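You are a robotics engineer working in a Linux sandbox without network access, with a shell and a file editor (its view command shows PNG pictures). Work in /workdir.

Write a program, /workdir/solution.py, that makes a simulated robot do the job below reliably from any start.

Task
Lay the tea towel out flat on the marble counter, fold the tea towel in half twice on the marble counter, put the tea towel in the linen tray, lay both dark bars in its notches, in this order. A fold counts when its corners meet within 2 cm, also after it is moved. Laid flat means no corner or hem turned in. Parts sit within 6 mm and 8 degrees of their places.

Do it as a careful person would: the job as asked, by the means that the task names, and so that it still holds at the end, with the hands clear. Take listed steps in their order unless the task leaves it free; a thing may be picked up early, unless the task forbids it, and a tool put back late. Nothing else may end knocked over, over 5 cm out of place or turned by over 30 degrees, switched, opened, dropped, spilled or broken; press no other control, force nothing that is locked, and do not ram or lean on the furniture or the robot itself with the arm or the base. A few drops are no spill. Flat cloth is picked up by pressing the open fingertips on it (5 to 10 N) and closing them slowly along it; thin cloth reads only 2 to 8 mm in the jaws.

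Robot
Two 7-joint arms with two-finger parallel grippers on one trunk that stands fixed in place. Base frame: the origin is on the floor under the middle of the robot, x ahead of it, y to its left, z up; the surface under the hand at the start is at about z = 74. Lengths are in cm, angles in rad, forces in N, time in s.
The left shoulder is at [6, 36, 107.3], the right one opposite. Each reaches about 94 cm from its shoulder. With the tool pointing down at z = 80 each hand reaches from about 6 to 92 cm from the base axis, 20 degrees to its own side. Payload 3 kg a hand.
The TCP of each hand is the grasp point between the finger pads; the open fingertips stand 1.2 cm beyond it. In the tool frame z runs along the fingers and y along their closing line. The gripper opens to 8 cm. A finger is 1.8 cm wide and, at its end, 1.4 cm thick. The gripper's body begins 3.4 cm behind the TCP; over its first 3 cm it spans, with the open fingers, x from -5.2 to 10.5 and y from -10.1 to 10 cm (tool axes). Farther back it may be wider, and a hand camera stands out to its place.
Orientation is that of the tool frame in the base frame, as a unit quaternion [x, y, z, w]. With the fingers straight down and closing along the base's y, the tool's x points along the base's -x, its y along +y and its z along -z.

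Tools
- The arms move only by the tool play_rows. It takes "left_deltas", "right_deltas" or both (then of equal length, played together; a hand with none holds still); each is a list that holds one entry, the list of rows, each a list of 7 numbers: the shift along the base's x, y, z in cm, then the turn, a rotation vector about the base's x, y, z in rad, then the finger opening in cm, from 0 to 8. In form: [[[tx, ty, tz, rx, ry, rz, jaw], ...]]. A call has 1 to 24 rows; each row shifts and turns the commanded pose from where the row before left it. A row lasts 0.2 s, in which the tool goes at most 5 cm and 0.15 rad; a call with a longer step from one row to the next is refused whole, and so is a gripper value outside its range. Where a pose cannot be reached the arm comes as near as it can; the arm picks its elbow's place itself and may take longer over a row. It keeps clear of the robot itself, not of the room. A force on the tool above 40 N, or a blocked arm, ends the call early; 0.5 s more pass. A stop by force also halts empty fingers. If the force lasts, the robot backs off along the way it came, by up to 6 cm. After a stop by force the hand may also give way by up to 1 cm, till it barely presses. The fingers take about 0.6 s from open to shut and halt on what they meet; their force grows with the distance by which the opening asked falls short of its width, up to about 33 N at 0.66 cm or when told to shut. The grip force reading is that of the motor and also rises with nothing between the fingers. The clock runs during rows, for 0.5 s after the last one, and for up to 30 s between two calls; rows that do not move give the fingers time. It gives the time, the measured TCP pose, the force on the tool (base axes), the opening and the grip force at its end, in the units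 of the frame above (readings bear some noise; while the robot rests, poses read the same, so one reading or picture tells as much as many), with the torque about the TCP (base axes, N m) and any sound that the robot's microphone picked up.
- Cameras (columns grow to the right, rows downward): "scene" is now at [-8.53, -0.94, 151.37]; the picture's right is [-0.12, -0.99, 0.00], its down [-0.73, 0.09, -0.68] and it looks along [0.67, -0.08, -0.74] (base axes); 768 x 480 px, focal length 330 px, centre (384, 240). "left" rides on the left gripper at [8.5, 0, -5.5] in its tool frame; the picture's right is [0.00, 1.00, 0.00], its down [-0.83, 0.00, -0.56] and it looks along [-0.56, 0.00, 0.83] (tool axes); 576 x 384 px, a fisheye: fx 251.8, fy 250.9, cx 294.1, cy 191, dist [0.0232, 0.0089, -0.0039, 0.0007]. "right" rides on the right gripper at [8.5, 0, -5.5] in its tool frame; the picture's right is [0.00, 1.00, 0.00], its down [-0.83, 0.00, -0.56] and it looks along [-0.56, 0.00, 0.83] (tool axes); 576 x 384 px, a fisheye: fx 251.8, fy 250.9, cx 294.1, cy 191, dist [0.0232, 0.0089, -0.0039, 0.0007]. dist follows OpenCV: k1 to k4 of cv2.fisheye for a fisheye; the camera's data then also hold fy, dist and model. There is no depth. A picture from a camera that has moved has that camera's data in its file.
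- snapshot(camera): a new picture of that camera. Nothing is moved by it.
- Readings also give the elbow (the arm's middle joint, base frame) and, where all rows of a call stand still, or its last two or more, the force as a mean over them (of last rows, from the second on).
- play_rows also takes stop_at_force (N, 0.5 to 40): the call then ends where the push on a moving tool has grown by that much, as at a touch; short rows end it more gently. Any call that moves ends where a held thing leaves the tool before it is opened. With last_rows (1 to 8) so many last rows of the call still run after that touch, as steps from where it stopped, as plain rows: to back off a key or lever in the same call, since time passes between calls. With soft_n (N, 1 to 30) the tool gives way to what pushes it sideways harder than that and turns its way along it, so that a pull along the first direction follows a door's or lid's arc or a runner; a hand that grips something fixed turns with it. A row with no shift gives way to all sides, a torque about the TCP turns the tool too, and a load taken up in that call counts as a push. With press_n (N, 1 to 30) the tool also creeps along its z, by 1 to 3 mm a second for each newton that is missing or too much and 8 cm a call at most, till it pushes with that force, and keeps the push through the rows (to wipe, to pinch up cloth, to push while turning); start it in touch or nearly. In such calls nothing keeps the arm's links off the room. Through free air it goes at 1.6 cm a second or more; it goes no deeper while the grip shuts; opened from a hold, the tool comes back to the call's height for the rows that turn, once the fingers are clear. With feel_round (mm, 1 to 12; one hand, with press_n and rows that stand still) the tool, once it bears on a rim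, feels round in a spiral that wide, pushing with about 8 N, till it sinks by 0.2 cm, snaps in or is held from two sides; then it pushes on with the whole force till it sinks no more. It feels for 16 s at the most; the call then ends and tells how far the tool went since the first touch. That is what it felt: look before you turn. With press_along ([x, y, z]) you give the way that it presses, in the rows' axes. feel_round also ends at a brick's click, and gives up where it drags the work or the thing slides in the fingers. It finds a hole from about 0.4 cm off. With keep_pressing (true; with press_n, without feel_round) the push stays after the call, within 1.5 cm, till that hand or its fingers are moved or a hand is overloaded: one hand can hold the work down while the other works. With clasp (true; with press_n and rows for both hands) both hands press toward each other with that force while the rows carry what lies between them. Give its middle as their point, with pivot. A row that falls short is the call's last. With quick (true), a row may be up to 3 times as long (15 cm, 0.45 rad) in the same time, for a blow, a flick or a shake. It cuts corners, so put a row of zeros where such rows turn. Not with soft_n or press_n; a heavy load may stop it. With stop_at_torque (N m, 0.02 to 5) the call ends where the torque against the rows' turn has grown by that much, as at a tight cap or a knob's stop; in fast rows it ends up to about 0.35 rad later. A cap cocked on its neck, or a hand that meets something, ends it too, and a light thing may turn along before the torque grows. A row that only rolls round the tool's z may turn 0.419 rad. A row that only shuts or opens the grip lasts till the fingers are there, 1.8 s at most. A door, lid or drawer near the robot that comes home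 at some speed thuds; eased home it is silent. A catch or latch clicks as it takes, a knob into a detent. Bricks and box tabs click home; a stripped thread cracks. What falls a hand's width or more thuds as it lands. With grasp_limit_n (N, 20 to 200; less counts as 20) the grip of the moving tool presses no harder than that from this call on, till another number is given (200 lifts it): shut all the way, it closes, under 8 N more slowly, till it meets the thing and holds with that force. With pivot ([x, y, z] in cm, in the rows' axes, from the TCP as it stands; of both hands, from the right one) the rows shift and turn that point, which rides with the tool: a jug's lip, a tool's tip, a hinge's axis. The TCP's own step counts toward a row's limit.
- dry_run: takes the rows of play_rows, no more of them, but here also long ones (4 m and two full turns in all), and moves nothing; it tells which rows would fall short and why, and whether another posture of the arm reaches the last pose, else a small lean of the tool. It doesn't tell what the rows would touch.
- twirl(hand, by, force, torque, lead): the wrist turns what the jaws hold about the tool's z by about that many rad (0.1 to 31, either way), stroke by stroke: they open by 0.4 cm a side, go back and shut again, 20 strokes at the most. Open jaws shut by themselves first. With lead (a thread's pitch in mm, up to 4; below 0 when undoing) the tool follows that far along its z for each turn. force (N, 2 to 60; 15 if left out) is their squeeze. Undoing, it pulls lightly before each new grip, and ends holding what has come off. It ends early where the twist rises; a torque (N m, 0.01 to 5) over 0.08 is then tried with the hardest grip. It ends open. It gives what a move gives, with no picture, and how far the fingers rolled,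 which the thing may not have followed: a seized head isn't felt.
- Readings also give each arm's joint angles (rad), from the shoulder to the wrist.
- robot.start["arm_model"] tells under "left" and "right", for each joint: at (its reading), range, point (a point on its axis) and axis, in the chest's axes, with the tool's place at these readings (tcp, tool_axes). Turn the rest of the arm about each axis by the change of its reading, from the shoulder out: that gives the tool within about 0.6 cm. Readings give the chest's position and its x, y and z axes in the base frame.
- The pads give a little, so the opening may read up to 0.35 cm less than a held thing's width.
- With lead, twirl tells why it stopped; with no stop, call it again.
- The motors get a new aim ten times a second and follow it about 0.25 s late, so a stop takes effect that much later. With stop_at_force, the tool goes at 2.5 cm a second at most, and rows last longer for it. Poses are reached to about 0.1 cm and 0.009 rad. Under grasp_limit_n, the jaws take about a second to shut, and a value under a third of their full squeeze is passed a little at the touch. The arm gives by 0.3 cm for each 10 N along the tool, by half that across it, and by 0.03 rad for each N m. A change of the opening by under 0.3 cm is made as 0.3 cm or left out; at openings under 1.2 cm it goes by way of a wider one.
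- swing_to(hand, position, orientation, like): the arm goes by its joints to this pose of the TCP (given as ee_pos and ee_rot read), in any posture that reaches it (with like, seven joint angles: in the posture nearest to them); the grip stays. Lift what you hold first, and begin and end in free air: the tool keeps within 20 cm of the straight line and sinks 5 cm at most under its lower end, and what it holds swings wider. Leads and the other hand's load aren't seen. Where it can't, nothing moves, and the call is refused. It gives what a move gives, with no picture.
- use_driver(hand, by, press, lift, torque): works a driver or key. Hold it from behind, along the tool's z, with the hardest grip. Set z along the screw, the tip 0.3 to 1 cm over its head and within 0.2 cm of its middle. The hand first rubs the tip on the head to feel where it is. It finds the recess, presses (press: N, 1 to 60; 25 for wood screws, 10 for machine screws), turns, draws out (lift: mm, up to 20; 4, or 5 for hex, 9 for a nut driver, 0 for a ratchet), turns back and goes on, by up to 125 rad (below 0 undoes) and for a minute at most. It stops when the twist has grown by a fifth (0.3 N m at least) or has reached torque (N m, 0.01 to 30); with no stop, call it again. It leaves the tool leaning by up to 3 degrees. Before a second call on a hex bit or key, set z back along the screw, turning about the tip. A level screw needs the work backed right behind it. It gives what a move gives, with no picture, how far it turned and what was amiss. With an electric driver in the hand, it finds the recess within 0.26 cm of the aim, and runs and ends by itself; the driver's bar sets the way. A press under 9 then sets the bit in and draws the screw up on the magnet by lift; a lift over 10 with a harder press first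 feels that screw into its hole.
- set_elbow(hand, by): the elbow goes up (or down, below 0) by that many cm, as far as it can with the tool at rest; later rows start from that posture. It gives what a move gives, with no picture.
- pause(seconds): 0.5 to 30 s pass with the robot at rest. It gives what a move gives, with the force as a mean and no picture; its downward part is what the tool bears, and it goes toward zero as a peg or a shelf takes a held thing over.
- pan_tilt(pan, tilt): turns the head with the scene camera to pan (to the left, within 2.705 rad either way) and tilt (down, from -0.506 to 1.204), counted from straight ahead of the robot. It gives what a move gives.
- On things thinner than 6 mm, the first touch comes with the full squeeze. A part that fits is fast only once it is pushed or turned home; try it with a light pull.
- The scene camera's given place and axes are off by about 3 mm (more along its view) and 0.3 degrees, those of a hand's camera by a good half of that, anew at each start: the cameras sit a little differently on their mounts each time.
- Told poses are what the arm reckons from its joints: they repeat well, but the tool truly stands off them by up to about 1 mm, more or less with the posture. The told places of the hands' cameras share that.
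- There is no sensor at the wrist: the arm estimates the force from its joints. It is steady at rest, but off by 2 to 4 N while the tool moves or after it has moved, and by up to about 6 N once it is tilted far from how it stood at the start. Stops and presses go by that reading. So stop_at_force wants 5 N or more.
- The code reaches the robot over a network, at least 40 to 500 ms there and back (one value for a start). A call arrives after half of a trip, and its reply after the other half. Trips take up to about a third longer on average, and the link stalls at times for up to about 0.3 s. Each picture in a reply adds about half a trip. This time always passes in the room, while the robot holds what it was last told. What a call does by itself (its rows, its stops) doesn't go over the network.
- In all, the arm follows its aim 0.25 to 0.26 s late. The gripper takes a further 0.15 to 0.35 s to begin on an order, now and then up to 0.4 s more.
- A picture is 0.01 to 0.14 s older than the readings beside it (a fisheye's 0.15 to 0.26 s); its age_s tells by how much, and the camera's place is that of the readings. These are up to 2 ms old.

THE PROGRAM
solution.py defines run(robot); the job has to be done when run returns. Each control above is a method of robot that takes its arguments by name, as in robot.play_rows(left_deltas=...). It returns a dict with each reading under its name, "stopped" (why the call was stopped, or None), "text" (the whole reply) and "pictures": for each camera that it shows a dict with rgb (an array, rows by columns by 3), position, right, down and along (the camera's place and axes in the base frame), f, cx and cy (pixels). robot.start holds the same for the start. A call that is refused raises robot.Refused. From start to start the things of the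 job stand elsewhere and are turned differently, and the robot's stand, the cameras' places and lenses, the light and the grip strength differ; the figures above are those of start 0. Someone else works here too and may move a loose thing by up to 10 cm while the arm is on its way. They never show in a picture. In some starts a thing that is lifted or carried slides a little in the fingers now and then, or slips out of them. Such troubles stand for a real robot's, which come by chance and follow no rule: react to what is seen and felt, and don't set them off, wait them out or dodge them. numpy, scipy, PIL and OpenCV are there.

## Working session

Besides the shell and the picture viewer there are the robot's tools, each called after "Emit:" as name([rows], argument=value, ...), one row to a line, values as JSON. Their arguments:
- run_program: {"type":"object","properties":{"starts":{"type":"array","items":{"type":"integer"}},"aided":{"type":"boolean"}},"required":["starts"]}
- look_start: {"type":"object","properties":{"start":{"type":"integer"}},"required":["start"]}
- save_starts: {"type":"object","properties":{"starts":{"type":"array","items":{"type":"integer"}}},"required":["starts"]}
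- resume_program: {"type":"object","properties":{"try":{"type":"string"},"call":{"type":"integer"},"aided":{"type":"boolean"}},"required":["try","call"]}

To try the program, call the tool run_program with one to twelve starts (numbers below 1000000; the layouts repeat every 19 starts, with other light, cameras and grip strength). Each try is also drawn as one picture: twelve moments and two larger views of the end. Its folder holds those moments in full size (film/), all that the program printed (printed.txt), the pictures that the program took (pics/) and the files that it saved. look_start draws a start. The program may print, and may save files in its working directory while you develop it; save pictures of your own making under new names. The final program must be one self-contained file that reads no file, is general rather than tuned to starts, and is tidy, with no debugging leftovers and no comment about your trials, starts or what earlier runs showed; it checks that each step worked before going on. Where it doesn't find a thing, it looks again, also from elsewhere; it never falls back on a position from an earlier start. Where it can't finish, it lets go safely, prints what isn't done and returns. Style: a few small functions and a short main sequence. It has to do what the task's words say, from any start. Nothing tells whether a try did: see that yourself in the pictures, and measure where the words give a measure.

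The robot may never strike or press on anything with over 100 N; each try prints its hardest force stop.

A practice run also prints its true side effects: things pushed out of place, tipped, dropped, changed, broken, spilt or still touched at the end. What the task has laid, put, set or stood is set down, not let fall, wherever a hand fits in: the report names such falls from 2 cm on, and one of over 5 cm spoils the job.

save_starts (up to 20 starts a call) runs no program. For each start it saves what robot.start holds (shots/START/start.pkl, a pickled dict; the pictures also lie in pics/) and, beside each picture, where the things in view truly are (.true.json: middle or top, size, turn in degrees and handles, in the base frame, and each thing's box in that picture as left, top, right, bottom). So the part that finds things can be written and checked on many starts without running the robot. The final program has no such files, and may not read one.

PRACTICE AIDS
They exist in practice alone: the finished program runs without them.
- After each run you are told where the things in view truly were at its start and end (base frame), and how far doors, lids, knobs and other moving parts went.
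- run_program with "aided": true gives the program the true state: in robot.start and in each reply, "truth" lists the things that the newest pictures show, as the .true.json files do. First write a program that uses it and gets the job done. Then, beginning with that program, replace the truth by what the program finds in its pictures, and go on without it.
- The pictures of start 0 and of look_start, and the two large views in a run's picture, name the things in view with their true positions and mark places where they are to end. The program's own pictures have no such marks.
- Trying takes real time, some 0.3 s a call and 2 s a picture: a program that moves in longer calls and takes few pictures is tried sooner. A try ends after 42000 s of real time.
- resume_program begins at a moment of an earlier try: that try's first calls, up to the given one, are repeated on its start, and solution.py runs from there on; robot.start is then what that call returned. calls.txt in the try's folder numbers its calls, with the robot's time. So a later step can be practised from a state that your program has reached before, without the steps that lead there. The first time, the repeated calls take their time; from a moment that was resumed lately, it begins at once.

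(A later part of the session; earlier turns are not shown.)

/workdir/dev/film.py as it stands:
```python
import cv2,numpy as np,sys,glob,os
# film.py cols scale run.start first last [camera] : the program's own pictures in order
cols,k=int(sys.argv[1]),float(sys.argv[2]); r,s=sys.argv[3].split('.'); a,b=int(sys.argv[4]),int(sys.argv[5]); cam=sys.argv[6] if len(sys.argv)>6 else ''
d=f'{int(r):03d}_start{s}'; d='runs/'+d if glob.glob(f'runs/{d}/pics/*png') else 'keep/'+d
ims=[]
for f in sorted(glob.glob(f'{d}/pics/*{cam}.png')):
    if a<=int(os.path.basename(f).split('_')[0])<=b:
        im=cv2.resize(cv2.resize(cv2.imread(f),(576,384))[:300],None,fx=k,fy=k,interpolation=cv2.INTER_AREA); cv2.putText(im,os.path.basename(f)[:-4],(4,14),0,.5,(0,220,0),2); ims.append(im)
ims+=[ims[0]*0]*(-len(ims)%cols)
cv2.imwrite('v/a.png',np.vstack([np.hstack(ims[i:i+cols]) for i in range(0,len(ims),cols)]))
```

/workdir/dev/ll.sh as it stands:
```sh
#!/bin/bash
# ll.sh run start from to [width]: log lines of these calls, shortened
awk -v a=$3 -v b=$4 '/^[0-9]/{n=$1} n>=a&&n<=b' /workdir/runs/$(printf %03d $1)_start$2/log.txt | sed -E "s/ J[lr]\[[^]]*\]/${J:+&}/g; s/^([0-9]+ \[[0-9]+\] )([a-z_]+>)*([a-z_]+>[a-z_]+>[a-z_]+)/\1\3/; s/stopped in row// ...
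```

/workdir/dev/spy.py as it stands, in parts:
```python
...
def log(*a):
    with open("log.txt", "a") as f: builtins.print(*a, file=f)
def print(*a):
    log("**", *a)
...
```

```bash
cd /workdir; for d in runs/084_*; do mkdir -p keep/$(basename $d); cp -r $d/pics keep/$(basename $d)/; done; python dev/swq.py 84 | sed 's/     swing/\n     swing/g' | grep -v '^$' | grep -v "lies folded" | cut -c1-130; python dev/story.py 84 30 | cut -c1-1500
```

```text
084_start361
   [176] U 1.01 skew 1.54 aim L -0.07 R -0.55  L [0.4 0.2] R [-0.1 -0.1]
     swing  split +0.0,-0.8 mid +0.4,-1.3 low +0.1,+0.0 z [0.1 0.3 0.1 1.3]  1.8/1.8        fit 0.049 GAP 1.91
     swing  split +0.1,-0.9 mid +0.5,-0.2 low +0.1,+0.0 z [0.1 0.2 0.6 1.5]  0.9/1.5        fit 0.065 GAP 1.13
     tray   split -0.8,-0.1 mid +0.2,-1.0 low +0.0,+0.0 z [0.9 1.1 1.5 2.3]  1.1/1.8
     tray   split -0.9,-0.2 mid +0.1,-0.9 low -0.1,-0.1 z [0.9 1.  1.4 2.2]  1.2/1.6
084_start362
   [233] U 0.68 skew 1.99 aim L +0.06 R -0.07  L [0.2 1. ] R [-0.3  0.9]
     swing  split +0.0,+0.6 mid -0.7,+0.6 low -0.2,+1.0 z [0.1 0.1 1.1 1.6]  1.6/1.9        fit 0.056 GAP 1.0
     tray   split +0.5,+0.0 mid +0.8,+0.2 low +0.7,+0.6 z [0.9 1.  2.1 2.2]  1.5/1.8
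     tray   split +0.5,+0.0 mid +0.8,+0.2 low +0.7,+0.6 z [0.9 1.  2.1 2.2]  1.5/1.8
084_start364
   [237] U 0.69 skew 1.63 aim L +0.25 R -0.48  L [0.3 0.1] R [ 0.2 -0.2]
     swing  split +0.8,-1.3 mid +0.3,+0.0 low +0.0,+0.1 z [0.1 0.3 1.1 1.7]  1.5/1.7        fit 0.066 GAP 1.74
   [260] ** Opening the towel again: its corners do not meet
   [368] U 0.73 skew 1.71 aim L +0.16 R -0.35  L [0.1 0.3] R [0.1 0.4]
     swing  split +0.8,-1.1 mid +0.1,-0.4 low +0.2,+0.4 z [0.1 0.3 0.8 1. ]  1.4/1.4        fit 0.055 GAP 1.21
     tray   split -1.3,-0.5 mid +0.1,-0.5 low +0.3,-0.2 z [0.9 1.1 1.4 1.7]  1.4/1.4
     tray   split -1.3,-0.5 mid +0.0,-0.5 low +0.2,-0.2 z [0.9 1.1 1.4 1.7]  1.4/1.4
084_start366
   [230] U 0.73 skew 1.53 aim L +0.17 R -0.23  L [0.3 0.1] R [0.1 0. ]
     swing  split +0.0,-0.7 mid +0.0,-0.8 low +0.1,+0.1 z [0.1 0.3 0.4 0.9]  1.2/1.2        fit 0.045 GAP 1.25
     tray   split -0.7,-0.1 mid -0.4,-0.7 low +0.0,+0.1 z [0.9 1.1 1.6 2. ]  1.1/1.3
     tray   split -0.7,-0.1 mid -0.4,-0.7 low +0.0,+0.1 z [0.9 1.1 1.5 1.9]  1.1/1.2
084_start367
   [346] U 0.90 skew 1.84 aim L +0.74 R -0.46  L [0.2 0.3] R [-0.5 -0.2]
     swing  split -0.2,-1.7 mid -0.3,+0.5 low -0.4,+0.2 z [0.1 1.1 1.6 2.5]  1.7/2.7        fit 0.069 GAP 2.24
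     swing  split -0.2,-2.1 mid -1.2,+0.6 low -0.3,+0.2 z [0.1 0.9 1.4 2.5]  2.1/3.0        fit 0.074 GAP 2.45
   [379] ** Opening the towel again: its corners do not meet
   [504] U 0.72 skew 1.42 aim L +0.41 R -0.48  L [0.3 0.4] R [-0.5  0.2]
     swing  split -0.3,-0.7 mid -0.7,+0.4 low -0.4,+0.4 z [0.2 1.  1.2 2.2]  1.1/2.1        fit 0.066 GAP 1.53
     tray   split -0.8,+0.3 mid +0.7,+0.2 low +0.4,+0.4 z [0.9 1.8 1.9 2.7]  1.3/2.0
     tray   split -0.6,+0.2 mid +0.6,+0.2 low +0.3,+0.4 z [0.9 1.8 1.8 2.6]  1.1/1.9
084_start368
   [789] ** Starting over with the towel: the towel is not laid flat
   [1448] ** Starting over with the towel: the towel is not laid flat
   [1578] ** Spreading the towel again: stopped in row 1 (left hand): the force on the tool passed its limit at 75 N (the readings
   [2128] ** Starting over with the towel: the towel is not laid flat
   [2133] ** Not done: the towel is not folded and in the tray, and no bar is laid
084_start370
   [189] U 1.22 skew 1.85 aim L +0.04 R -1.21  L [ 0.3 -0.4] R [-0.3 -0.6]
     swing  split +0.1,-0.9 mid -0.3,-0.4 low -0.1,-0.4 z [0.1 0.3 0.5 0.9]  1.0/1.1        fit 0.050 GAP 1.07
     tray   split -1.0,+0.1 mid +0.1,+0.0 low -0.3,+0.1 z [0.9 1.1 1.6 2.1]  1.0/1.4
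     tray   split -0.9,+0.1 mid +0.1,+0.0 low -0.3,+0.1 z [0.9 1.1 1.4 1.9]  0.9/1.2
084_start371
   [297] U 0.91 skew 1.99 aim L +0.03 R -0.12  L [0.3 0.7] R [0.1 0.3]
     swing  split +0.0,+0.6 mid -0.1,+0.2 low +0.1,+0.3 z [0.1 0.3 0.8 1.5]  0.7/1.4        fit 0.047 GAP 0.83
     tray   split +0.3,+0.2 mid +0.4,-0.2 low +0.2,+0.2 z [0.9 1.  1.7 2. ]  0.7/1.2
     tray   split +0.2,+0.3 mid +0.5,-0.2 low +0.2,+0.2 z [0.9 1.1 1.5 1.9]  0.7/1.2
084_start374
   [274] U 0.66 skew 1.85 aim L -0.02 R -0.11  L [0.1 0.8] R [0.1 0.6]
     swing  split +0.7,+0.2 mid +0.3,-0.8 low +0.1,+0.6 z [0.1 0.2 0.8 1.3]  1.2/1.7        fit 0.043 GAP 0.99
     tray   split -0.1,-0.3 mid -0.6,-0.8 low +0.3,+0.3 z [0.9 0.9 1.7 2. ]  1.4/1.6
     tray   split +0.0,-0.2 mid -0.5,-0.8 low +0.3,+0.3 z [0.9 0.9 1.7 2. ]  1.2/1.5
084_start375
   [233] U 1.00 skew 1.56 aim L -0.06 R -0.44  L [0.1 0.1] R [-0.1 -0.3]
     swing  split -0.2,-0.6 mid -0.5,+0.5 low -0.2,-0.2 z [0.1 0.3 0.4 1.6]  0.9/1.8        fit 0.053 GAP 1.39
     tray   split -0.6,+0.3 mid +0.8,-0.0 low +0.1,+0.1 z [0.9 1.1 1.2 2.3]  1.2/1.8
     tray   split -0.6,+0.3 mid +0.8,-0.0 low +0.0,+0.1 z [0.9 1.  1.2 2.2]  1.1/1.7
084_start376
   [214] U 0.69 skew 1.21 aim L +0.26 R -0.20  L [0.3 0. ] R [0.2 0.1]
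     swing  split +0.0,-0.9 mid -0.4,-0.7 low +0.4,+0.3 z [0.1 0.2 0.8 1. ]  1.4/1.6        fit 0.052 GAP 1.3
     tray   split -0.9,+0.1 mid -0.2,-0.1 low +0.0,+0.0 z [0.9 1.1 1.8 2. ]  0.9/1.1
     tray   split -0.9,+0.1 mid -0.2,-0.1 low +0.1,+0.0 z [0.9 1.1 1.7 2. ]  0.9/1.1
084_start393
   [206] U 0.90 skew 1.78 aim L -0.10 R -0.44  L [-0.1  0.2] R [ 0.1 -0.1]
     swing  split +0.3,-0.8 mid +0.4,-1.2 low +0.1,+0.0 z [0.1 0.2 0.1 1.2]  1.7/1.7        fit 0.045 GAP 1.73
     swing  split +0.9,-1.2 mid +0.4,-0.2 low +0.1,+0.0 z [0.1 0.2 0.5 1.3]  1.5/1.7        fit 0.052 GAP 1.11
     tray   split -1.2,-0.5 mid +0.2,-0.7 low -0.1,-0.1 z [0.9 1.  1.4 2.2]  1.3/1.6
     tray   split -1.3,-0.5 mid +0.3,-0.8 low -0.1,-0.1 z [0.9 1.  1.3 2.2]  1.4/1.7
s361 [270] 19:Lc0(2,0.36) ~ 29tail:Rc2(3,0.65) △ 43:Rc1(1,0.23) LAY U0.70@54(0.98) U1.01@62(0.95) F1 69:L0.42R0.52 F2 STOW pack92=1.5 pack99=2.1 tray116=1.8 pack120=1.8 {The towel lies folded in the t}
s362 [316] 19:Lc0(2,0.23) ~ 29tail:Rc2(4,0.27) △ 49:Lc3(2,0.23) ~ 59tail:Rc1(5,0.49) △ 73:Rc2(2,0.23) LAY U0.64@84(0.98) U0.68@92(0.96) F1 99:L0.23R0.23 F2 STOW pack117=1.9 pack124=2.3 tray141=1.8 pack145=1.8 {The towel lies folded in the t}
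s364 [462] 19:Lc0(1,0.65) ~ 29tail:Rc2(3,0.36) △ 43:Rc1(2,0.58) LAY U1.08@54(0.98) SMOOTH U0.96@67(0.98) U0.69@75(0.95) F1 82:L0.22R0.4 F2 {its corners do not meet} 108:L0.25R0.4 LAY U0.57@119(0.98) U0.73@127(0.96) F1 134:L0.32R0.54 F2 STOW pack152=1.5 pack159=1.6 tray176=1.4 pack180=1.4 {The towel lies folded in the t}
s366 [323] 19:Lc0(2,0.58) ~ 29tail:Rc2(3,0.54) △ 43:Rc1(2,0.26) LAY U1.78@54(0.96) SMOOTH U0.73@67(0.99) U0.73@75(0.95) F1 82:L0.22R0.22 F2 STOW pack100=1.2 pack107=1.5 tray124=1.3 pack128=1.3 {The towel lies folded in the t}
s367 [585] FLAP 27:Lc1(5,0.57) ~ ~ 42tail:Rc3(1,0.78) △ 60:Lc3(1,0.22) ~ 70tail:Rc1(2,0.29) !70: the force on the tool △ under 90:Lc0(2,0.35) ~ 100tail:Rc2(3,0.25) △ 114:Rc1(1,0.42) LAY U0.89@125(0.99) U0.90@133(0.95) F1 140:L0.41R0.24 F2 {its corners do not meet} 171:L0.32R0.24 LAY U0.71@182(0.99) U0.70@190(0.96) SQUARE U0.74@198(0.97) U0.72@206(0.97) F1 213:L0.22R0.41 F2 STOW pack231=2.1 pack238=2.6 tray255=2.0 pack259=2.0 {The towel lies folded in the t}
s368 [2135] DRAW 24:Lc0(2,0.24) ~ 34tail:Rc2(3,0.7) △ 54:Lc3(1,0.32) ~ 64tail:Rc2(5,0.45) △ U8.47@77(0.82) DRAW 91:Lc3(1,0.35) ~ 101tail:Rc1(3,0.38) △ 115:Rc2(1,0.77) LAY U7.36@126(0.87) SMOOTH U5.34@141(0.88) DRAW 154:Lc3(1,0.21) ~ 164tail:Rc1(3,0.84) △ FLAP 188:Lc3(1,0.35) !188: the force on the tool ~ ~ 203tail:Rc2(4,0.28) △ U9.00@214(0.72) FLAP 223:Lc3(1,0.45) ~ 233tail:Rc1(0,0.49) △ 251:Lc0(2,0.24) ~ 261tail:Rc2(5,0.77) △ pack275=48.0 FLAP 288:Lc0(2,0.59) ~ 298tail:Rc2(3,0.98) △ {towel is not laid flat} FLAP 323:Lc2(3,0.32) ~ ~ 338tail:Rc3(4,0.88) △ FLAP 358:Lc2(4,0.88) ~ 368tail:Rc0(4,1.08) △ 386:Lc3(2,1.15) ~ 396tail:Rc1(5,0.42) △ pack410=45.4 417:Lc2(2,0.45) ~ 427tail:Rc0(3,0.45) △ under 447:Lc3(2,0.28) ~ 457tail:Rc1(4,0.21) △ 477:Lc0(1,0.35) ~ 487tail:Rc2(4,0.53) △ 501:Rc1(2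,0.35) LAY U2.40@512(0.96) SMOOTH pack527=57.4 U1.61@527(0.98) DRAW !531: the force on the tool SMOOTH U1.72@555(0.97) SMOOTH {towel is not laid flat} U1.95@573(0.97) SMOOTH U2.72@588(0.97) DRAW SMOOTH U2.42@615(0.96) SMOOTH !621: the force on the tool {stopped in row 1 (left hand): } DRAW !632: the force on the tool !633: the force on the tool FLAP 646:Lc2(3,0.32) ~ 656tail:Rc0(4,1.12) △ 674:Lc3(1,0.32) ~ 684tail:Rc1(2,0.42) △ 704:Lc0(2,0.24) ~ 714tail:Rc2(3,0.88) △ FLAP 736:Lc3(2,0.49) ~ ~ 751tail:Rc1(6,0.38) △ DRAW 774:Lc0(2,0.21) ~ 784tail:Rc2(4,0.38) △ FLAP 810:Lc0(4,0.32) ~ 820tail:Rc2(5,0.49) △ {towel is not laid flat} {towel is not folded and in the}
s370 [272] DRAW 24:Lc0(2,0.26) ~ 34tail:Rc2(3,0.78) △ 48:Rc1(2,0.3) LAY U1.31@59(0.93) U1.22@67(0.93) F1 74:L0.45R0.35 F2 STOW pack92=1.1 pack99=1.7 tray116=1.4 pack120=1.4 {The towel lies folded in the t}
s371 [394] 19:Lc0(2,0.25) ~ 29tail:Rc2(3,0.62) △ 49:Lc3(1,0.65) ~ 59tail:Rc1(3,0.4) △ 73:Rc2(2,0.25) LAY U0.70@84(1.0) U0.91@92(0.96) F1 99:L0.43R0.28 F2 STOW pack117=1.4 pack124=1.6 tray141=1.2 pack145=1.2 {The towel lies folded in the t}
s374 [356] 19:Lc0(2,0.23) ~ 29tail:Rc2(3,1.19) △ 49:Lc3(2,0.46) ~ 59tail:Rc1(3,0.52) △ 73:Rc2(1,0.26) LAY U0.61@84(1.0) U0.82@92(0.95) SQUARE U0.64@100(0.96) U0.66@108(0.95) F1 115:L0.55R0.46 F2 STOW pack133=1.8 pack140=2.0 tray157=1.6 pack161=1.6 {The towel lies folded in the t}
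s375 [324] DRAW 24:Lc0(2,0.4) ~ 34tail:Rc2(3,0.32) △ 48:Rc1(2,0.36) LAY U2.18@59(0.97) SMOOTH U0.72@72(0.98) U1.00@80(0.95) F1 87:L0.24R0.24 F2 STOW pack105=1.8 pack112=2.2 tray129=1.8 pack133=1.8 {The towel lies folded in the t}
s376 [298] 19:Lc0(2,0.24) ~ 30tail:Rc2(3,0.32) △ 44:Rc1(1,0.34) LAY U0.95@55(0.98) U0.83@63(0.94) SQUARE U1.22@71(0.96) U0.69@79(0.95) F1 86:L0.21R0.46 F2 STOW pack104=1.6 pack111=2.1 tray128=1.1 pack132=1.1 {The towel lies folded in the t}
s393 [313] 19:Lc0(1,0.23) ~ 29tail:Rc2(4,0.43) △ 43:Rc1(2,0.26) LAY U0.74@54(0.99) SQUARE U0.79@62(0.99) U0.90@70(0.95) F1 77:L0.65R0.6 F2 STOW pack100=1.8 pack107=2.1 tray124=1.6 pack128=1.6 {The towel lies folded in the t}
```

```bash
cd /workdir; grep "survey" runs/084_start368/log.txt | tail -1; grep -n "STOP" runs/084_start368/log.txt | grep -v feel | cut -c1-330; dev/ll.sh 84 368 10 130 200 | grep -v "^      [YB]" | grep -E "corners|lies_on|fit_sheet|pinch>grip|lay_diagonal>move|draw_in>stroke>press|overview>view>see|^ +T" | grep -B0 -A1 -E "corners|lies_on|fit_sheet|pinch>grip|lay_diagonal>move|draw_in" | grep -v "^--" | cut -c1-210 | head -70
```

```text
   survey [30.2,36.5,71.7,8.0]
314:188 [480] spread>spread_by_corner>pinch_flap>pinch_tip>pinch>grip>shift L[62.3,29.0,75.3] F[0,-2,2] o0.35 Jl[0.2,0.6,-0.1,2.1,0.1,0.4,-2.0] STOP stopped in row 1 (left hand): the force on the tool passed its limit a
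893:531 [1361] spread>spread_by_hem>draw_in>stroke>press L[40.3,25.8,75.4] F[0,-1,0] o0.0 Jl[0.2,0.3,0.0,2.8,-0.3,0.0,0.6] STOP stopped in row 10 (left hand): the force on the tool passed its limit 
1034:621 [1578] spread>smooth>slide_sheet>stroke>rise>move L[38.2,21.8,75.4] F[1,-3,2] o7.98 R[38.0,-5.7,75.4] F[0,0,1] o7.98 Jl[0.4,0.3,-0.0,2.8,-0.0,-0.0,0.4] Jr[0.6,0.4,0.1,2.5,-0.3,0.2,1.0] STOP stopped in row 1 (left hand): the force on the tool passed its limit a
1052:632 [1606] spread>spread_by_corner><genexpr>>draw_in>stroke>press L[36.0,24.8,75.5] F[0,-1,5] o0.0 Jl[0.3,0.3,0.0,2.9,0.0,0.1,0.4] STOP stopped in row 12 (left hand): the force on the tool passed its limit 
1054:633 [1608] spread>spread_by_corner><genexpr>>draw_in>stroke>press L[37.8,23.3,75.5] F[2,0,0] o0.0 Jl[0.4,0.3,0.0,2.8,0.0,0.1,0.4] STOP stopped in row 6 (left hand): the force on the tool passed its limit a
   corners [([41.3, 24.2], -72, 5, 0.063), ([73.7, 18.5], -139, 147, 0.075), ([43.7, 16.8], 107, 9, 0.1), ([65.6, 32.1], -166, -80, 0.114)]
      T [[41.1,24.1,74.1],[53.5,14.0,74.1],[69.8,21.6,74.1],[62.9,31.0,74.1]] 0.25 80.8
17 [25] spread>spread_by_corner><genexpr>>draw_in>stroke>press L[48.1,18.3,75.4] F[-1,1,9] o0.0
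      T [[43.5,20.9,74.1],[53.6,13.7,74.1],[69.9,21.6,74.1],[62.9,31.0,74.1]] 0.24 80.8
   corners [([43.0, 20.6], -69, 12, 0.046), ([75.0, 17.5], -149, 133, 0.1), ([66.6, 31.8], -74, -169, 0.11), ([69.8, 7.6], 105, 172, 0.119), ([44.6, 13.8], 110, -3, 0.13)]
      T [[44.4,20.9,74.1],[53.6,13.7,74.1],[69.9,21.6,74.1],[62.9,31.0,74.1]] 0.23 80.8
24 [40] spread>spread_by_corner><genexpr>>pinch>grip>shift L[45.7,19.8,75.4] F[-1,-1,10] o0.24
      T [[45.0,20.8,74.0],[53.6,13.7,74.1],[69.9,21.6,74.1],[62.9,31.0,74.1]] 0.23 80.8
34 [71] pinch>grip>shift R[48.7,0.5,75.4] F[1,0,10] o0.7
      T [[42.5,33.1,98.5],[38.5,19.6,74.1],[47.1,-2.5,75.5],[36.4,26.7,74.2]] 0.25 101.1
36 [76] spread_by_corner>lay_diagonal>move L[36.0,25.5,106.0] F[1,-1,1] o0.21 R[36.1,-12.4,106.0] F[0,1,1] o0.32
      T [[35.4,26.2,103.4],[32.7,-5.1,82.4],[34.6,-14.3,106.9],[35.2,12.7,74.7]] 0.24 106.9
38 [84] spread_by_corner>lay_diagonal>move L[60.2,31.0,84.1] F[0,-2,-1] o0.21 R[60.2,-18.0,84.1] F[1,0,0] o0.32
      T [[59.4,31.6,81.6],[46.6,-3.8,74.1],[58.7,-20.1,85.0],[37.4,12.9,74.3]] 0.47 85.0
   corners [([36.9, 13.4], -55, 40, 0.035), ([61.0, 36.2], 1, -119, 0.1), ([65.7, -22.9], 129, 44, 0.103), ([69.5, 15.1], 151, -132, 0.125), ([45.3, -3.6], 82, -32, 0.131)]
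      T [[62.2,35.1,75.4],[46.1,-3.5,74.1],[64.1,-21.2,75.0],[37.1,13.5,74.3]] 0.58 76.3
   corners [([37.2, 13.4], -55, 41, 0.025), ([66.1, -23.2], 128, 49, 0.109), ([65.9, 33.5], 163, -106, 0.114), ([45.7, -4.2], 85, -32, 0.124), ([69.4, 5.7], -135, 156, 0.13)]
   corners [([37.1, 13.5], -55, 40, 0.037), ([68.9, 18.9], -135, 155, 0.115), ([45.2, -4.0], 83, -48, 0.129), ([62.4, -2.7], 144, -122, 0.137)]
      T [[62.2,35.1,75.4],[45.9,-3.3,74.1],[64.1,-21.2,75.0],[38.8,14.0,74.8]] 0.58 76.2
54 [123] spread>spread_by_corner><genexpr>>pinch>grip>shift L[39.9,13.2,75.4] F[-1,-1,9] o0.32
      T [[62.3,35.2,75.4],[45.8,-3.2,74.1],[64.1,-21.2,75.0],[39.2,14.3,74.6]] 0.58 76.1
64 [153] pinch>grip>shift R[39.9,12.2,75.6] F[-1,0,10] o0.45
      T [[34.1,27.2,75.2],[45.6,11.9,74.4],[44.4,9.8,74.1],[43.3,34.0,100.3]] 0.23 100.7
66 [158] spread_by_corner>lay_diagonal>move L[36.1,20.7,106.0] F[1,-1,1] o0.28 R[36.1,-7.7,106.0] F[0,0,0] o0.24
      T [[41.7,22.6,74.3],[36.3,-13.1,79.2],[36.6,-10.4,100.3],[36.2,22.2,105.3]] 0.2 106.3
68 [167] spread_by_corner>lay_diagonal>move L[60.2,26.3,84.1] F[0,-2,0] o0.17 R[60.1,-13.2,84.1] F[1,-1,0] o0.24
      T [[38.0,21.8,74.3],[38.4,-18.9,74.1],[60.7,-15.6,78.2],[60.1,27.4,82.9]] 0.74 84.2
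   corners [([38.3, -19.5], 81, -7, 0.081), ([33.6, 24.1], -92, -3, 0.119), ([67.3, -16.3], 81, -178, 0.137)]
      T [[37.7,22.3,74.2],[38.4,-19.1,74.1],[60.9,-14.7,74.4],[63.0,29.5,74.1]] 0.82 76.5
   fit_sheet U 8.47 skew 2.82 std 0.175 flaw 0.57 tips [1.6,1.1,2.3,-0.7] sides [42.1,26.5,46.9,30.8] quad [[33.4,22.2],[38.8,-19.6],[65.2,-17.1],[63.2,29.7]]
   corners [([63.1, 29.5], -80, -165, 0.058), ([33.4, 23.0], -85, 7, 0.095), ([38.5, -19.6], 81, -6, 0.115)]
      T [[37.7,22.3,74.1],[38.4,-19.1,74.1],[60.9,-14.7,74.4],[63.0,29.5,74.1]] 0.82 76.5
82 [199] spread>spread_by_corner><genexpr>>draw_in>stroke>press L[43.8,12.1,75.5] F[0,2,6] o0.0
      T [[43.2,15.7,74.1],[38.4,-19.1,74.1],[60.9,-14.7,74.4],[60.7,28.8,74.1]] 0.71 77.5
   corners [([38.1, 16.0], -79, 16, 0.115)]
   corners [([60.6, 29.0], -66, -149, 0.077), ([38.9, 11.4], 130, 26, 0.11), ([36.1, 15.2], 27, -55, 0.114)]
      T [[41.3,17.1,74.1],[38.5,-19.2,74.1],[61.0,-14.2,74.3],[61.4,27.3,74.6]] 0.73 77.6
91 [224] spread>spread_by_corner><genexpr>>pinch>grip>shift L[60.5,26.4,75.4] F[-1,1,12] o0.35
      T [[40.6,17.4,74.1],[38.6,-19.2,74.1],[61.0,-13.9,74.3],[61.6,27.0,74.5]] 0.74 77.6
101 [257] pinch>grip>shift R[50.4,0.8,75.4] F[-2,1,10] o0.38
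      T [[45.6,28.4,74.8],[50.0,-2.0,74.8],[37.8,18.7,74.2],[43.1,33.8,100.1]] 0.3 100.3
103 [262] spread_by_corner>lay_diagonal>move L[36.1,25.6,106.0] F[0,-1,0] o0.17 R[36.1,-12.4,105.9] F[0,-1,-1] o0.24
      T [[38.5,10.6,76.6],[35.6,-15.1,104.4],[33.6,-2.3,75.5],[36.1,26.9,105.1]] 0.23 107.5
105 [271] spread_by_corner>lay_diagonal>move L[60.3,30.9,84.0] F[0,-1,1] o0.17 R[60.3,-18.0,84.1] F[-1,1,0] o0.24
      T [[46.0,10.5,74.3],[59.8,-20.7,82.6],[39.6,-0.8,75.0],[60.2,32.2,83.1]] 0.42 85.7
   corners [([39.5, -0.3], 55, -38, 0.039), ([62.7, -18.5], 138, 37, 0.097), ([41.3, 13.1], 41, -57, 0.108), ([68.8, 36.8], -168, -99, 0.137)]
   lies_on_top True
   corners [([39.8, -0.3], 55, -38, 0.039), ([41.1, 13.3], 40, -32, 0.106), ([70.7, -12.5], -166, 126, 0.109), ([68.6, 14.1], 60, 160, 0.14)]
      T [[45.4,11.2,74.3],[60.8,-17.3,74.1],[41.7,-0.9,75.8],[60.1,32.2,83.1]] 0.48 83.3
115 [293] pinch>grip>shift R[42.5,0.1,75.5] F[-2,0,14] o0.77
      T [[45.4,11.2,74.3],[60.8,-17.3,74.1],[42.2,-1.1,75.9],[60.1,32.2,83.1]] 0.48 83.3
   fit_sheet U 7.36 skew -3.17 std 0.111 flaw 0.47 tips [0.3,1.1,0.5,0.6] sides [41.5,36.2,37.6,36.6] quad [[36.5,30.7],[33.8,-10.7],[69.8,-14.5],[72.3,23.0]]
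      T [[58.8,20.0,74.4],[59.0,-13.4,74.4],[27.9,-10.3,68.6],[28.7,29.1,69.5]] 0.78 75.8
```

```bash
cd /workdir; python dev/film.py 4 0.55 84.368 10 330
```

```text
(no output)
```

View /workdir/v/a.png

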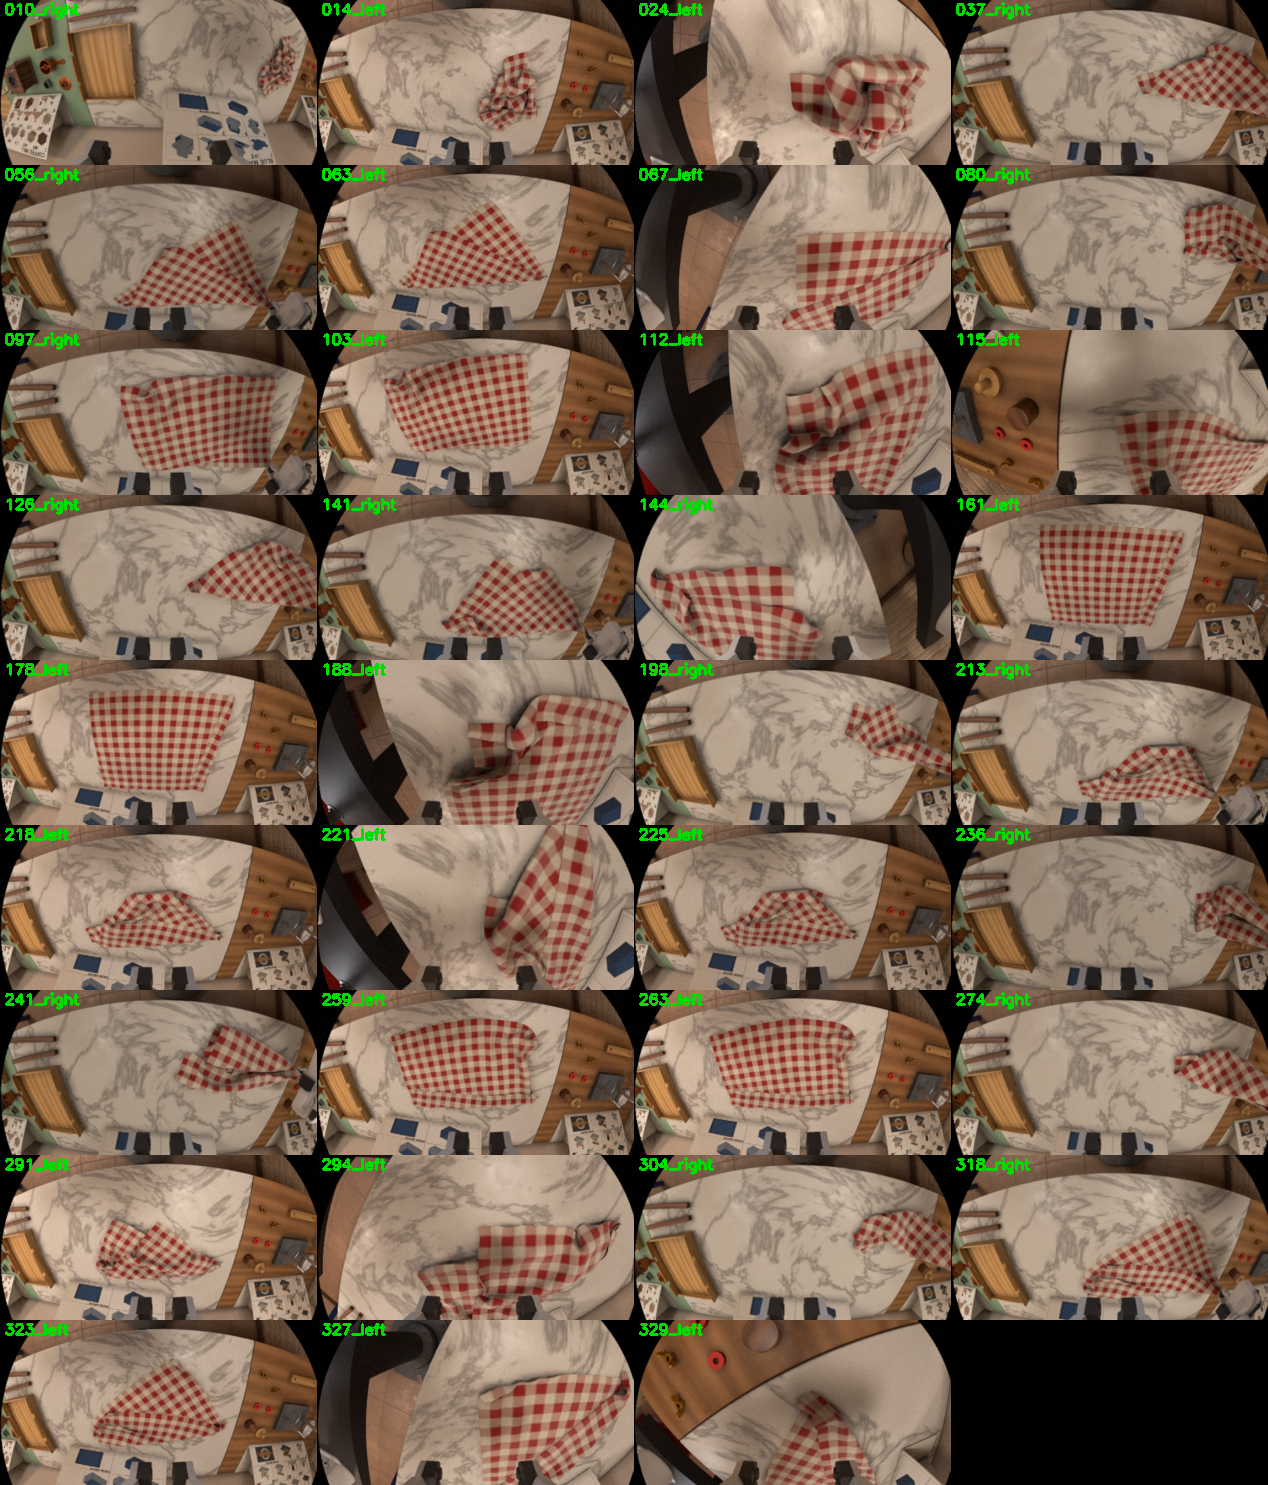

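```bash
cd /workdir; J=1 dev/ll.sh 84 368 54 60 220 | grep -v "^      [YB]"; J=1 dev/ll.sh 84 368 154 160 220 | grep -v "^      [YB]";  J=1 dev/ll.sh 84 368 24 30 220 | grep -v "^      [YB]"; J=1 dev/ll.sh 84 362 49 55 220 | grep -v "^      [YB]"
```

```text
54 [123] spread>spread_by_corner><genexpr>>pinch>grip>shift L[39.9,13.2,75.4] F[-1,-1,9] o0.32 Jl[0.6,0.4,-0.0,2.6,-0.0,0.1,-0.3]
      T [[62.3,35.2,75.4],[45.8,-3.2,74.1],[64.1,-21.2,75.0],[39.2,14.3,74.6]] 0.58 76.1
55 [127] pinch_tail>trail>move L[43.1,-21.4,135.7] F[1,0,0] o0.28 R[40.2,-36.0,104.0] F[1,1,0] o1.5 Jl[0.8,0.4,0.2,1.0,-0.1,1.5,-0.5] Jr[-0.0,-0.6,0.0,2.7,0.0,1.0,-0.0]
      T [[39.1,-18.8,101.9],[44.6,-27.4,93.4],[45.6,-31.2,97.2],[43.4,-20.2,134.7]] 0.1 135.9
56 [129] pinch_tail>trail>rest
      T [[42.6,-13.0,102.8],[40.8,-22.6,93.2],[42.4,-27.2,96.0],[43.4,-20.2,134.6]] 0.1 135.8
57 [134] pinch_tail>trail>move L[43.2,32.5,101.0] F[0,-2,-1] o0.28 Jl[0.4,-0.5,-0.3,2.7,-0.2,0.9,-1.3]
      T [[34.2,27.2,75.8],[46.6,11.7,74.7],[46.6,11.1,74.1],[43.3,34.0,100.3]] 0.24 100.7
58 [136] pinch_tail>view>move R[41.2,-9.4,102.0] F[1,-1,0] o1.5 Jr[0.2,-0.3,0.5,2.5,0.2,0.9,0.5]
      T [[34.1,27.2,75.3],[46.6,11.7,74.7],[46.6,11.1,74.1],[43.3,34.0,100.3]] 0.24 100.7
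59 [0] view>see_cloth>look right
      T [[34.1,27.2,75.3],[46.6,11.7,74.7],[46.6,11.1,74.1],[43.3,34.1,100.3]] 0.24 100.7
60 [140] pinch_tail>pinch_tip>move R[39.8,12.0,94.0] F[0,0,0] o1.5 Jr[0.3,0.3,0.6,2.1,-0.3,0.8,-0.4]
      T [[34.1,27.2,75.3],[46.6,11.7,74.7],[46.6,11.1,74.1],[43.3,34.0,100.3]] 0.24 100.7
154 [388] spread>spread_by_corner><genexpr>>pinch>grip>shift L[44.8,21.2,75.5] F[0,-1,10] o0.21 Jl[0.3,0.4,0.1,2.6,-0.2,0.1,-1.1]
      T [[70.4,20.5,74.4],[70.3,-13.3,74.4],[34.9,-10.8,74.5],[44.7,20.9,74.5]] 0.79 77.9
155 [393] pinch_tail>trail>move L[43.0,-21.5,135.6] F[0,-1,0] o0.21 R[40.3,-36.0,104.0] F[0,0,0] o7.98 Jl[0.6,0.4,0.6,1.0,-0.2,1.5,-0.5] Jr[-0.3,-0.6,0.3,2.7,0.2,1.0,-0.2]
      T [[46.8,-23.1,102.0],[37.5,-29.9,80.6],[53.8,-19.7,94.2],[43.1,-22.1,134.8]] 0.12 135.7
156 [395] pinch_tail>trail>rest
      T [[46.4,-19.4,102.4],[45.8,-15.5,79.9],[39.2,-14.4,93.1],[43.1,-22.1,134.8]] 0.12 135.7
157 [401] pinch_tail>trail>move L[43.2,32.6,101.0] F[1,0,-1] o0.21 Jl[0.1,-0.5,0.0,2.7,0.0,0.9,-1.5]
      T [[43.2,25.2,74.3],[45.5,3.6,74.4],[35.2,17.2,74.4],[43.1,32.2,100.1]] 0.21 100.7
158 [404] pinch_tail>view>move R[41.3,-9.6,101.9] F[0,-1,0] o1.47 Jr[-0.2,-0.4,0.8,2.5,0.3,0.9,0.4]
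159 [0] view>see_cloth>look right
160 [407] pinch_tail>pinch_tip>move R[42.5,6.7,93.9] F[1,0,0] o1.47 Jr[-0.0,0.3,0.9,2.1,-0.4,0.8,-0.5]
      T [[43.2,25.2,74.3],[45.5,3.6,74.4],[35.2,17.2,74.4],[43.1,32.2,100.1]] 0.21 100.8
24 [40] spread>spread_by_corner><genexpr>>pinch>grip>shift L[45.7,19.8,75.4] F[-1,-1,10] o0.24 Jl[0.3,0.4,0.0,2.6,-0.1,0.1,-0.8]
      T [[45.0,20.8,74.0],[53.6,13.7,74.1],[69.9,21.6,74.1],[62.9,31.0,74.1]] 0.23 80.8
25 [45] pinch_tail>trail>move L[43.1,-21.4,135.8] F[0,-1,0] o0.21 R[40.3,-36.0,104.1] F[0,-1,0] o8.01 Jl[0.7,0.4,0.4,1.0,-0.2,1.5,-0.5] Jr[-0.1,-0.6,0.1,2.7,0.1,1.0,-0.1]
      T [[42.7,-21.5,133.2],[37.7,-26.9,97.2],[46.8,-28.1,82.8],[37.9,-26.4,104.9]] 0.07 136.4
26 [47] pinch_tail>trail>rest
      T [[42.7,-21.5,133.2],[38.1,-24.3,97.0],[47.8,-24.6,82.9],[38.1,-24.1,104.5]] 0.07 136.3
27 [52] pinch_tail>trail>move L[43.2,32.5,100.9] F[0,-2,1] o0.21 Jl[0.2,-0.5,-0.2,2.7,-0.1,0.9,-1.4]
      T [[42.5,33.2,98.5],[38.3,19.5,74.1],[46.4,-3.2,74.5],[36.4,26.7,74.2]] 0.27 101.1
28 [54] pinch_tail>view>move R[41.2,-9.4,102.0] F[0,0,0] o1.54 Jr[0.1,-0.3,0.6,2.5,0.2,0.9,0.5]
      T [[42.5,33.1,98.5],[38.3,19.5,74.1],[46.4,-3.2,74.5],[36.4,26.6,74.2]] 0.27 101.1
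29 [0] view>see_cloth>look right
      T [[42.5,33.2,98.5],[38.3,19.5,74.1],[46.4,-3.2,74.5],[36.4,26.7,74.2]] 0.27 101.1
30 [58] pinch_tail>pinch_tip>move R[48.5,0.4,93.9] F[1,-1,0] o1.54 Jr[0.2,0.2,0.6,2.2,-0.2,0.8,-0.7]
      T [[42.5,33.1,98.5],[38.3,19.5,74.1],[46.4,-3.2,74.5],[36.4,26.7,74.2]] 0.27 101.1
49 [99] spread>spread_by_corner><genexpr>>pinch>grip>shift L[57.6,19.7,75.4] F[0,-3,11] o0.23 Jl[0.5,0.6,-0.2,2.2,0.3,0.4,-0.4]
      T [[64.2,51.3,74.8],[57.2,9.2,75.0],[61.6,-5.2,74.1],[56.1,20.5,74.1]] 0.29 76.8
50 [103] pinch_tail>trail>move L[48.3,-8.0,135.6] F[1,0,1] o0.23 R[45.5,-26.0,104.0] F[0,-1,0] o1.44 Jl[0.9,0.3,-0.1,1.0,0.0,1.8,-0.8] Jr[0.2,-0.4,0.0,2.6,0.0,1.0,0.2]
      T [[46.0,-3.7,101.8],[55.8,-20.9,86.7],[48.8,-15.9,94.9],[48.4,-6.3,134.2]] 0.13 135.7
51 [105] pinch_tail>trail>rest
      T [[44.4,0.0,102.8],[54.7,-14.2,85.2],[49.6,-8.7,94.7],[48.4,-6.2,134.1]] 0.11 135.6
52 [110] pinch_tail>trail>move L[48.5,46.1,101.0] F[0,0,-2] o0.23 Jl[0.6,-0.4,-0.8,2.5,-0.3,0.9,-1.5]
      T [[44.7,50.0,74.1],[56.6,14.2,74.1],[49.1,30.7,74.1],[48.4,47.9,99.7]] 0.3 101.1
53 [113] pinch_tail>view>move R[46.5,4.0,102.0] F[0,-2,2] o1.44 Jr[0.4,0.1,0.4,2.1,-0.1,1.0,0.8]
      T [[44.7,50.1,74.1],[56.6,14.2,74.1],[49.1,30.7,74.1],[48.5,47.9,99.7]] 0.3 101.1
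54 [0] view>see_cloth>look right
      T [[44.7,50.1,74.1],[56.6,14.2,74.1],[49.1,30.7,74.1],[48.5,47.8,99.7]] 0.3 101.1
55 [117] pinch_tail>pinch_tip>move R[49.8,16.8,94.0] F[1,-2,1] o1.44 Jr[0.4,0.6,0.5,1.6,-0.4,1.0,-0.5]
      T [[44.7,50.1,74.1],[56.6,14.2,74.1],[49.1,30.7,74.1],[48.4,47.8,99.7]] 0.3 101.1
```

```bash
cd /workdir; grep -l "quick" runs/*/solution.py dev/*.py 2>/dev/null | sed 's/_start.*//' | sort -u | tr '\n' ' '; echo; for r in 63 64 65 66 67 68 75 76 81 82; do for s in $(ls runs | grep "^0${r}_" | sed 's/.*start//'); do if [ $((s % 19)) = 7 ]; then python dev/story.py $r 20 $s | cut -c1-700; fi; done; done
```

```text
dev/g1.py runs/045 
s197 [202] DRAW 24:Lc0(1,0.34) ~ 34tail:Rc2(2,0.19) △ 48:Rc1(1,0.26) LAY U0.69@59(0.99) v-0.9>3.1 U0.63@67(0.99) v0.4 F1 72:L0.26R0.53 F2 pack84=1.3 STOW pack91=1.9 {towel is out of shap} {towel is not folded }
s216 [0] DRAW 24:Lc0(2,0.24) ~ 34tail:Rc2(3,0.24) △ 48:Rc1(1,0.18) LAY U1.78@59(0.98) SMOOTH U0.95@72(0.99) U0.63@80(0.98) F1 85:L0.21R0.21 F2 pack97=1.4 STOW pack104=1.4 tray122=4.9 {The towel lies folde}
s235 [323] DRAW 24:Lc0(2,0.28) ~ 34tail:Rc2(2,0.2) △ DRAW 59:Lc3(1,0.31) ~ 69tail:Rc1(4,0.48) △ 83:Rc2(2,0.25) LAY U1.31@94(0.99) SMOOTH U1.09@107(0.99) U1.07@115(0.98) F1 120:L0.42R0.48 F2 pack132=1.5 STOW pack139=2.9 pack146=2.8 pack153=2.7 pack160=2.8 {towel is out of shap} {towel is not folded }
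s254 [614] DRAW 24:Lc0(2,0.23) ~ 34tail:Rc2(2,0.28) △ 48:Rc1(2,0.25) LAY U1.10@59(0.98) SMOOTH !64: the force on the tool {stopped in row 1 (le} DRAW !75: the force on the tool !76: the force on the tool 85:Lc3(1,0.85) ~ 95tail:Rc1(1,0.28) △ FLAP 121:Lc3(1,0.3) ~ 132tail:Rc1(1,0.51) △ 150:Lc0(2,0.28) ~ 160tail:Rc2(4,0.48) △ DRAW 185:Lc3(2,0.25) ~ 195tail:Rc1(1,0.39) △ 209:Rc2(0,0.25) LAY U7.84@220(0.95) SMOOTH U8.03@233(0.97) DRAW !237: the force on the tool !238: the force on the tool SMOOTH {towel is not laid fl} {towel is not folded }
s273 [0] DRAW 24:Lc0(1,0.23) ~ 34tail:Rc2(3,0.46) △ 48:Rc1(1,0.49) LAY U0.89@59(0.98) U0.72@67(0.97) F1 72:L0.23R0.23 F2 pack84=1.2 STOW pack91=1.8 tray108=2.4 BAR !117: the held thing left t {stopped in row 6 (ri} DRAG BAR DRAG BAR shift-0.03 shift-0.2 {The towel lies folde}
s330 [0] DRAW 24:Lc0(2,0.22) ~ 34tail:Rc2(3,0.25) △ DRAW 59:Lc3(2,0.14) ~ 69tail:Rc1(4,0.48) △ 83:Rc2(1,0.22) LAY U1.06@94(0.97) U1.06@102(0.96) F1 109:L0.22R0.42 F2 STOW pack136=2.6 pack143=2.8 tray160=2.2 {The towel lies folde}
```

```bash
cd /workdir; cat > dev/hangq.py <<'E'
import sys,glob,re,numpy as np
# the hanging length and the tail for every trail
for run in sys.argv[1:]:
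  for d in sorted(glob.glob(f'runs/{int(run):03d}_start*')):
    L=open(d+'/log.txt').read().split('\n'); T=None; out=[]
    for i,l in enumerate(L):
        if l.startswith('      T'): T=np.array(eval(l.split()[1]))
        if 'trail>move L' in l: H=np.array(eval(re.search(r' L(\[[^]]*\])',l)[1]))
        if 'trail>rest' in l:
            if L[i+1].startswith('      T'): T=np.array(eval(L[i+1].split()[1]))
            k=np.linalg.norm(T-H,axis=1).argmin(); 
            if H[2]>130 and np.linalg.norm(T[k]-H)<4: out.append('c%d:%.0f'%(k,np.linalg.norm(T[k]-T[(k+2)%4])))
            else: out.append('-')
    print(d[5:],'L%d'%(int(d[-3:])%19),' '.join(out))
E
python dev/hangq.py 82 83 84
```

```text
082_start323 L0 c0:52 c1:53 - c0:52 c0:53 c3:55 c0:53 c1:52 c0:53 c3:51 c0:51
082_start324 L1 c0:58
082_start325 L2 c0:53 c3:53 c3:52 c3:53 c3:53
082_start326 L3 c0:55
082_start328 L5 c0:52
082_start330 L7 c0:50 -
082_start332 L9 c0:54
082_start334 L11 c0:50
082_start336 L13 c0:55
082_start338 L15 c0:53 - c3:56
082_start339 L16 c0:53 c0:50
082_start341 L18 c0:54 c0:50 c3:55
083_start342 L0 c0:54
083_start343 L1 c0:53
083_start344 L2 c0:50 c3:51
083_start345 L3 c0:50 c3:41
083_start346 L4 c0:53
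083_start347 L5 c0:52
083_start348 L6 c0:55
083_start351 L9 c0:51 c3:54
083_start354 L12 c0:54
083_start355 L13 c0:53 c0:52 c0:52
083_start357 L15 c0:51
083_start359 L17 c0:53
084_start361 L0 c0:54
084_start362 L1 c0:51 c3:50
084_start364 L3 c0:51
084_start366 L5 c0:52
084_start367 L6 - - c3:54 c0:52
084_start368 L7 c0:51 c3:42 c3:55 c3:55 c3:48 - c3:46 c0:48 c0:46 c2:50 - - c3:51 c2:56 c3:51 c0:53 c2:54 c3:51 c0:52 c3:23 - c0:53 c0:52
084_start370 L9 c0:54
084_start371 L10 c0:53 c3:55
084_start374 L13 c0:50 c3:52
084_start375 L14 c0:55
084_start376 L15 c0:52
084_start393 L13 c0:55
```

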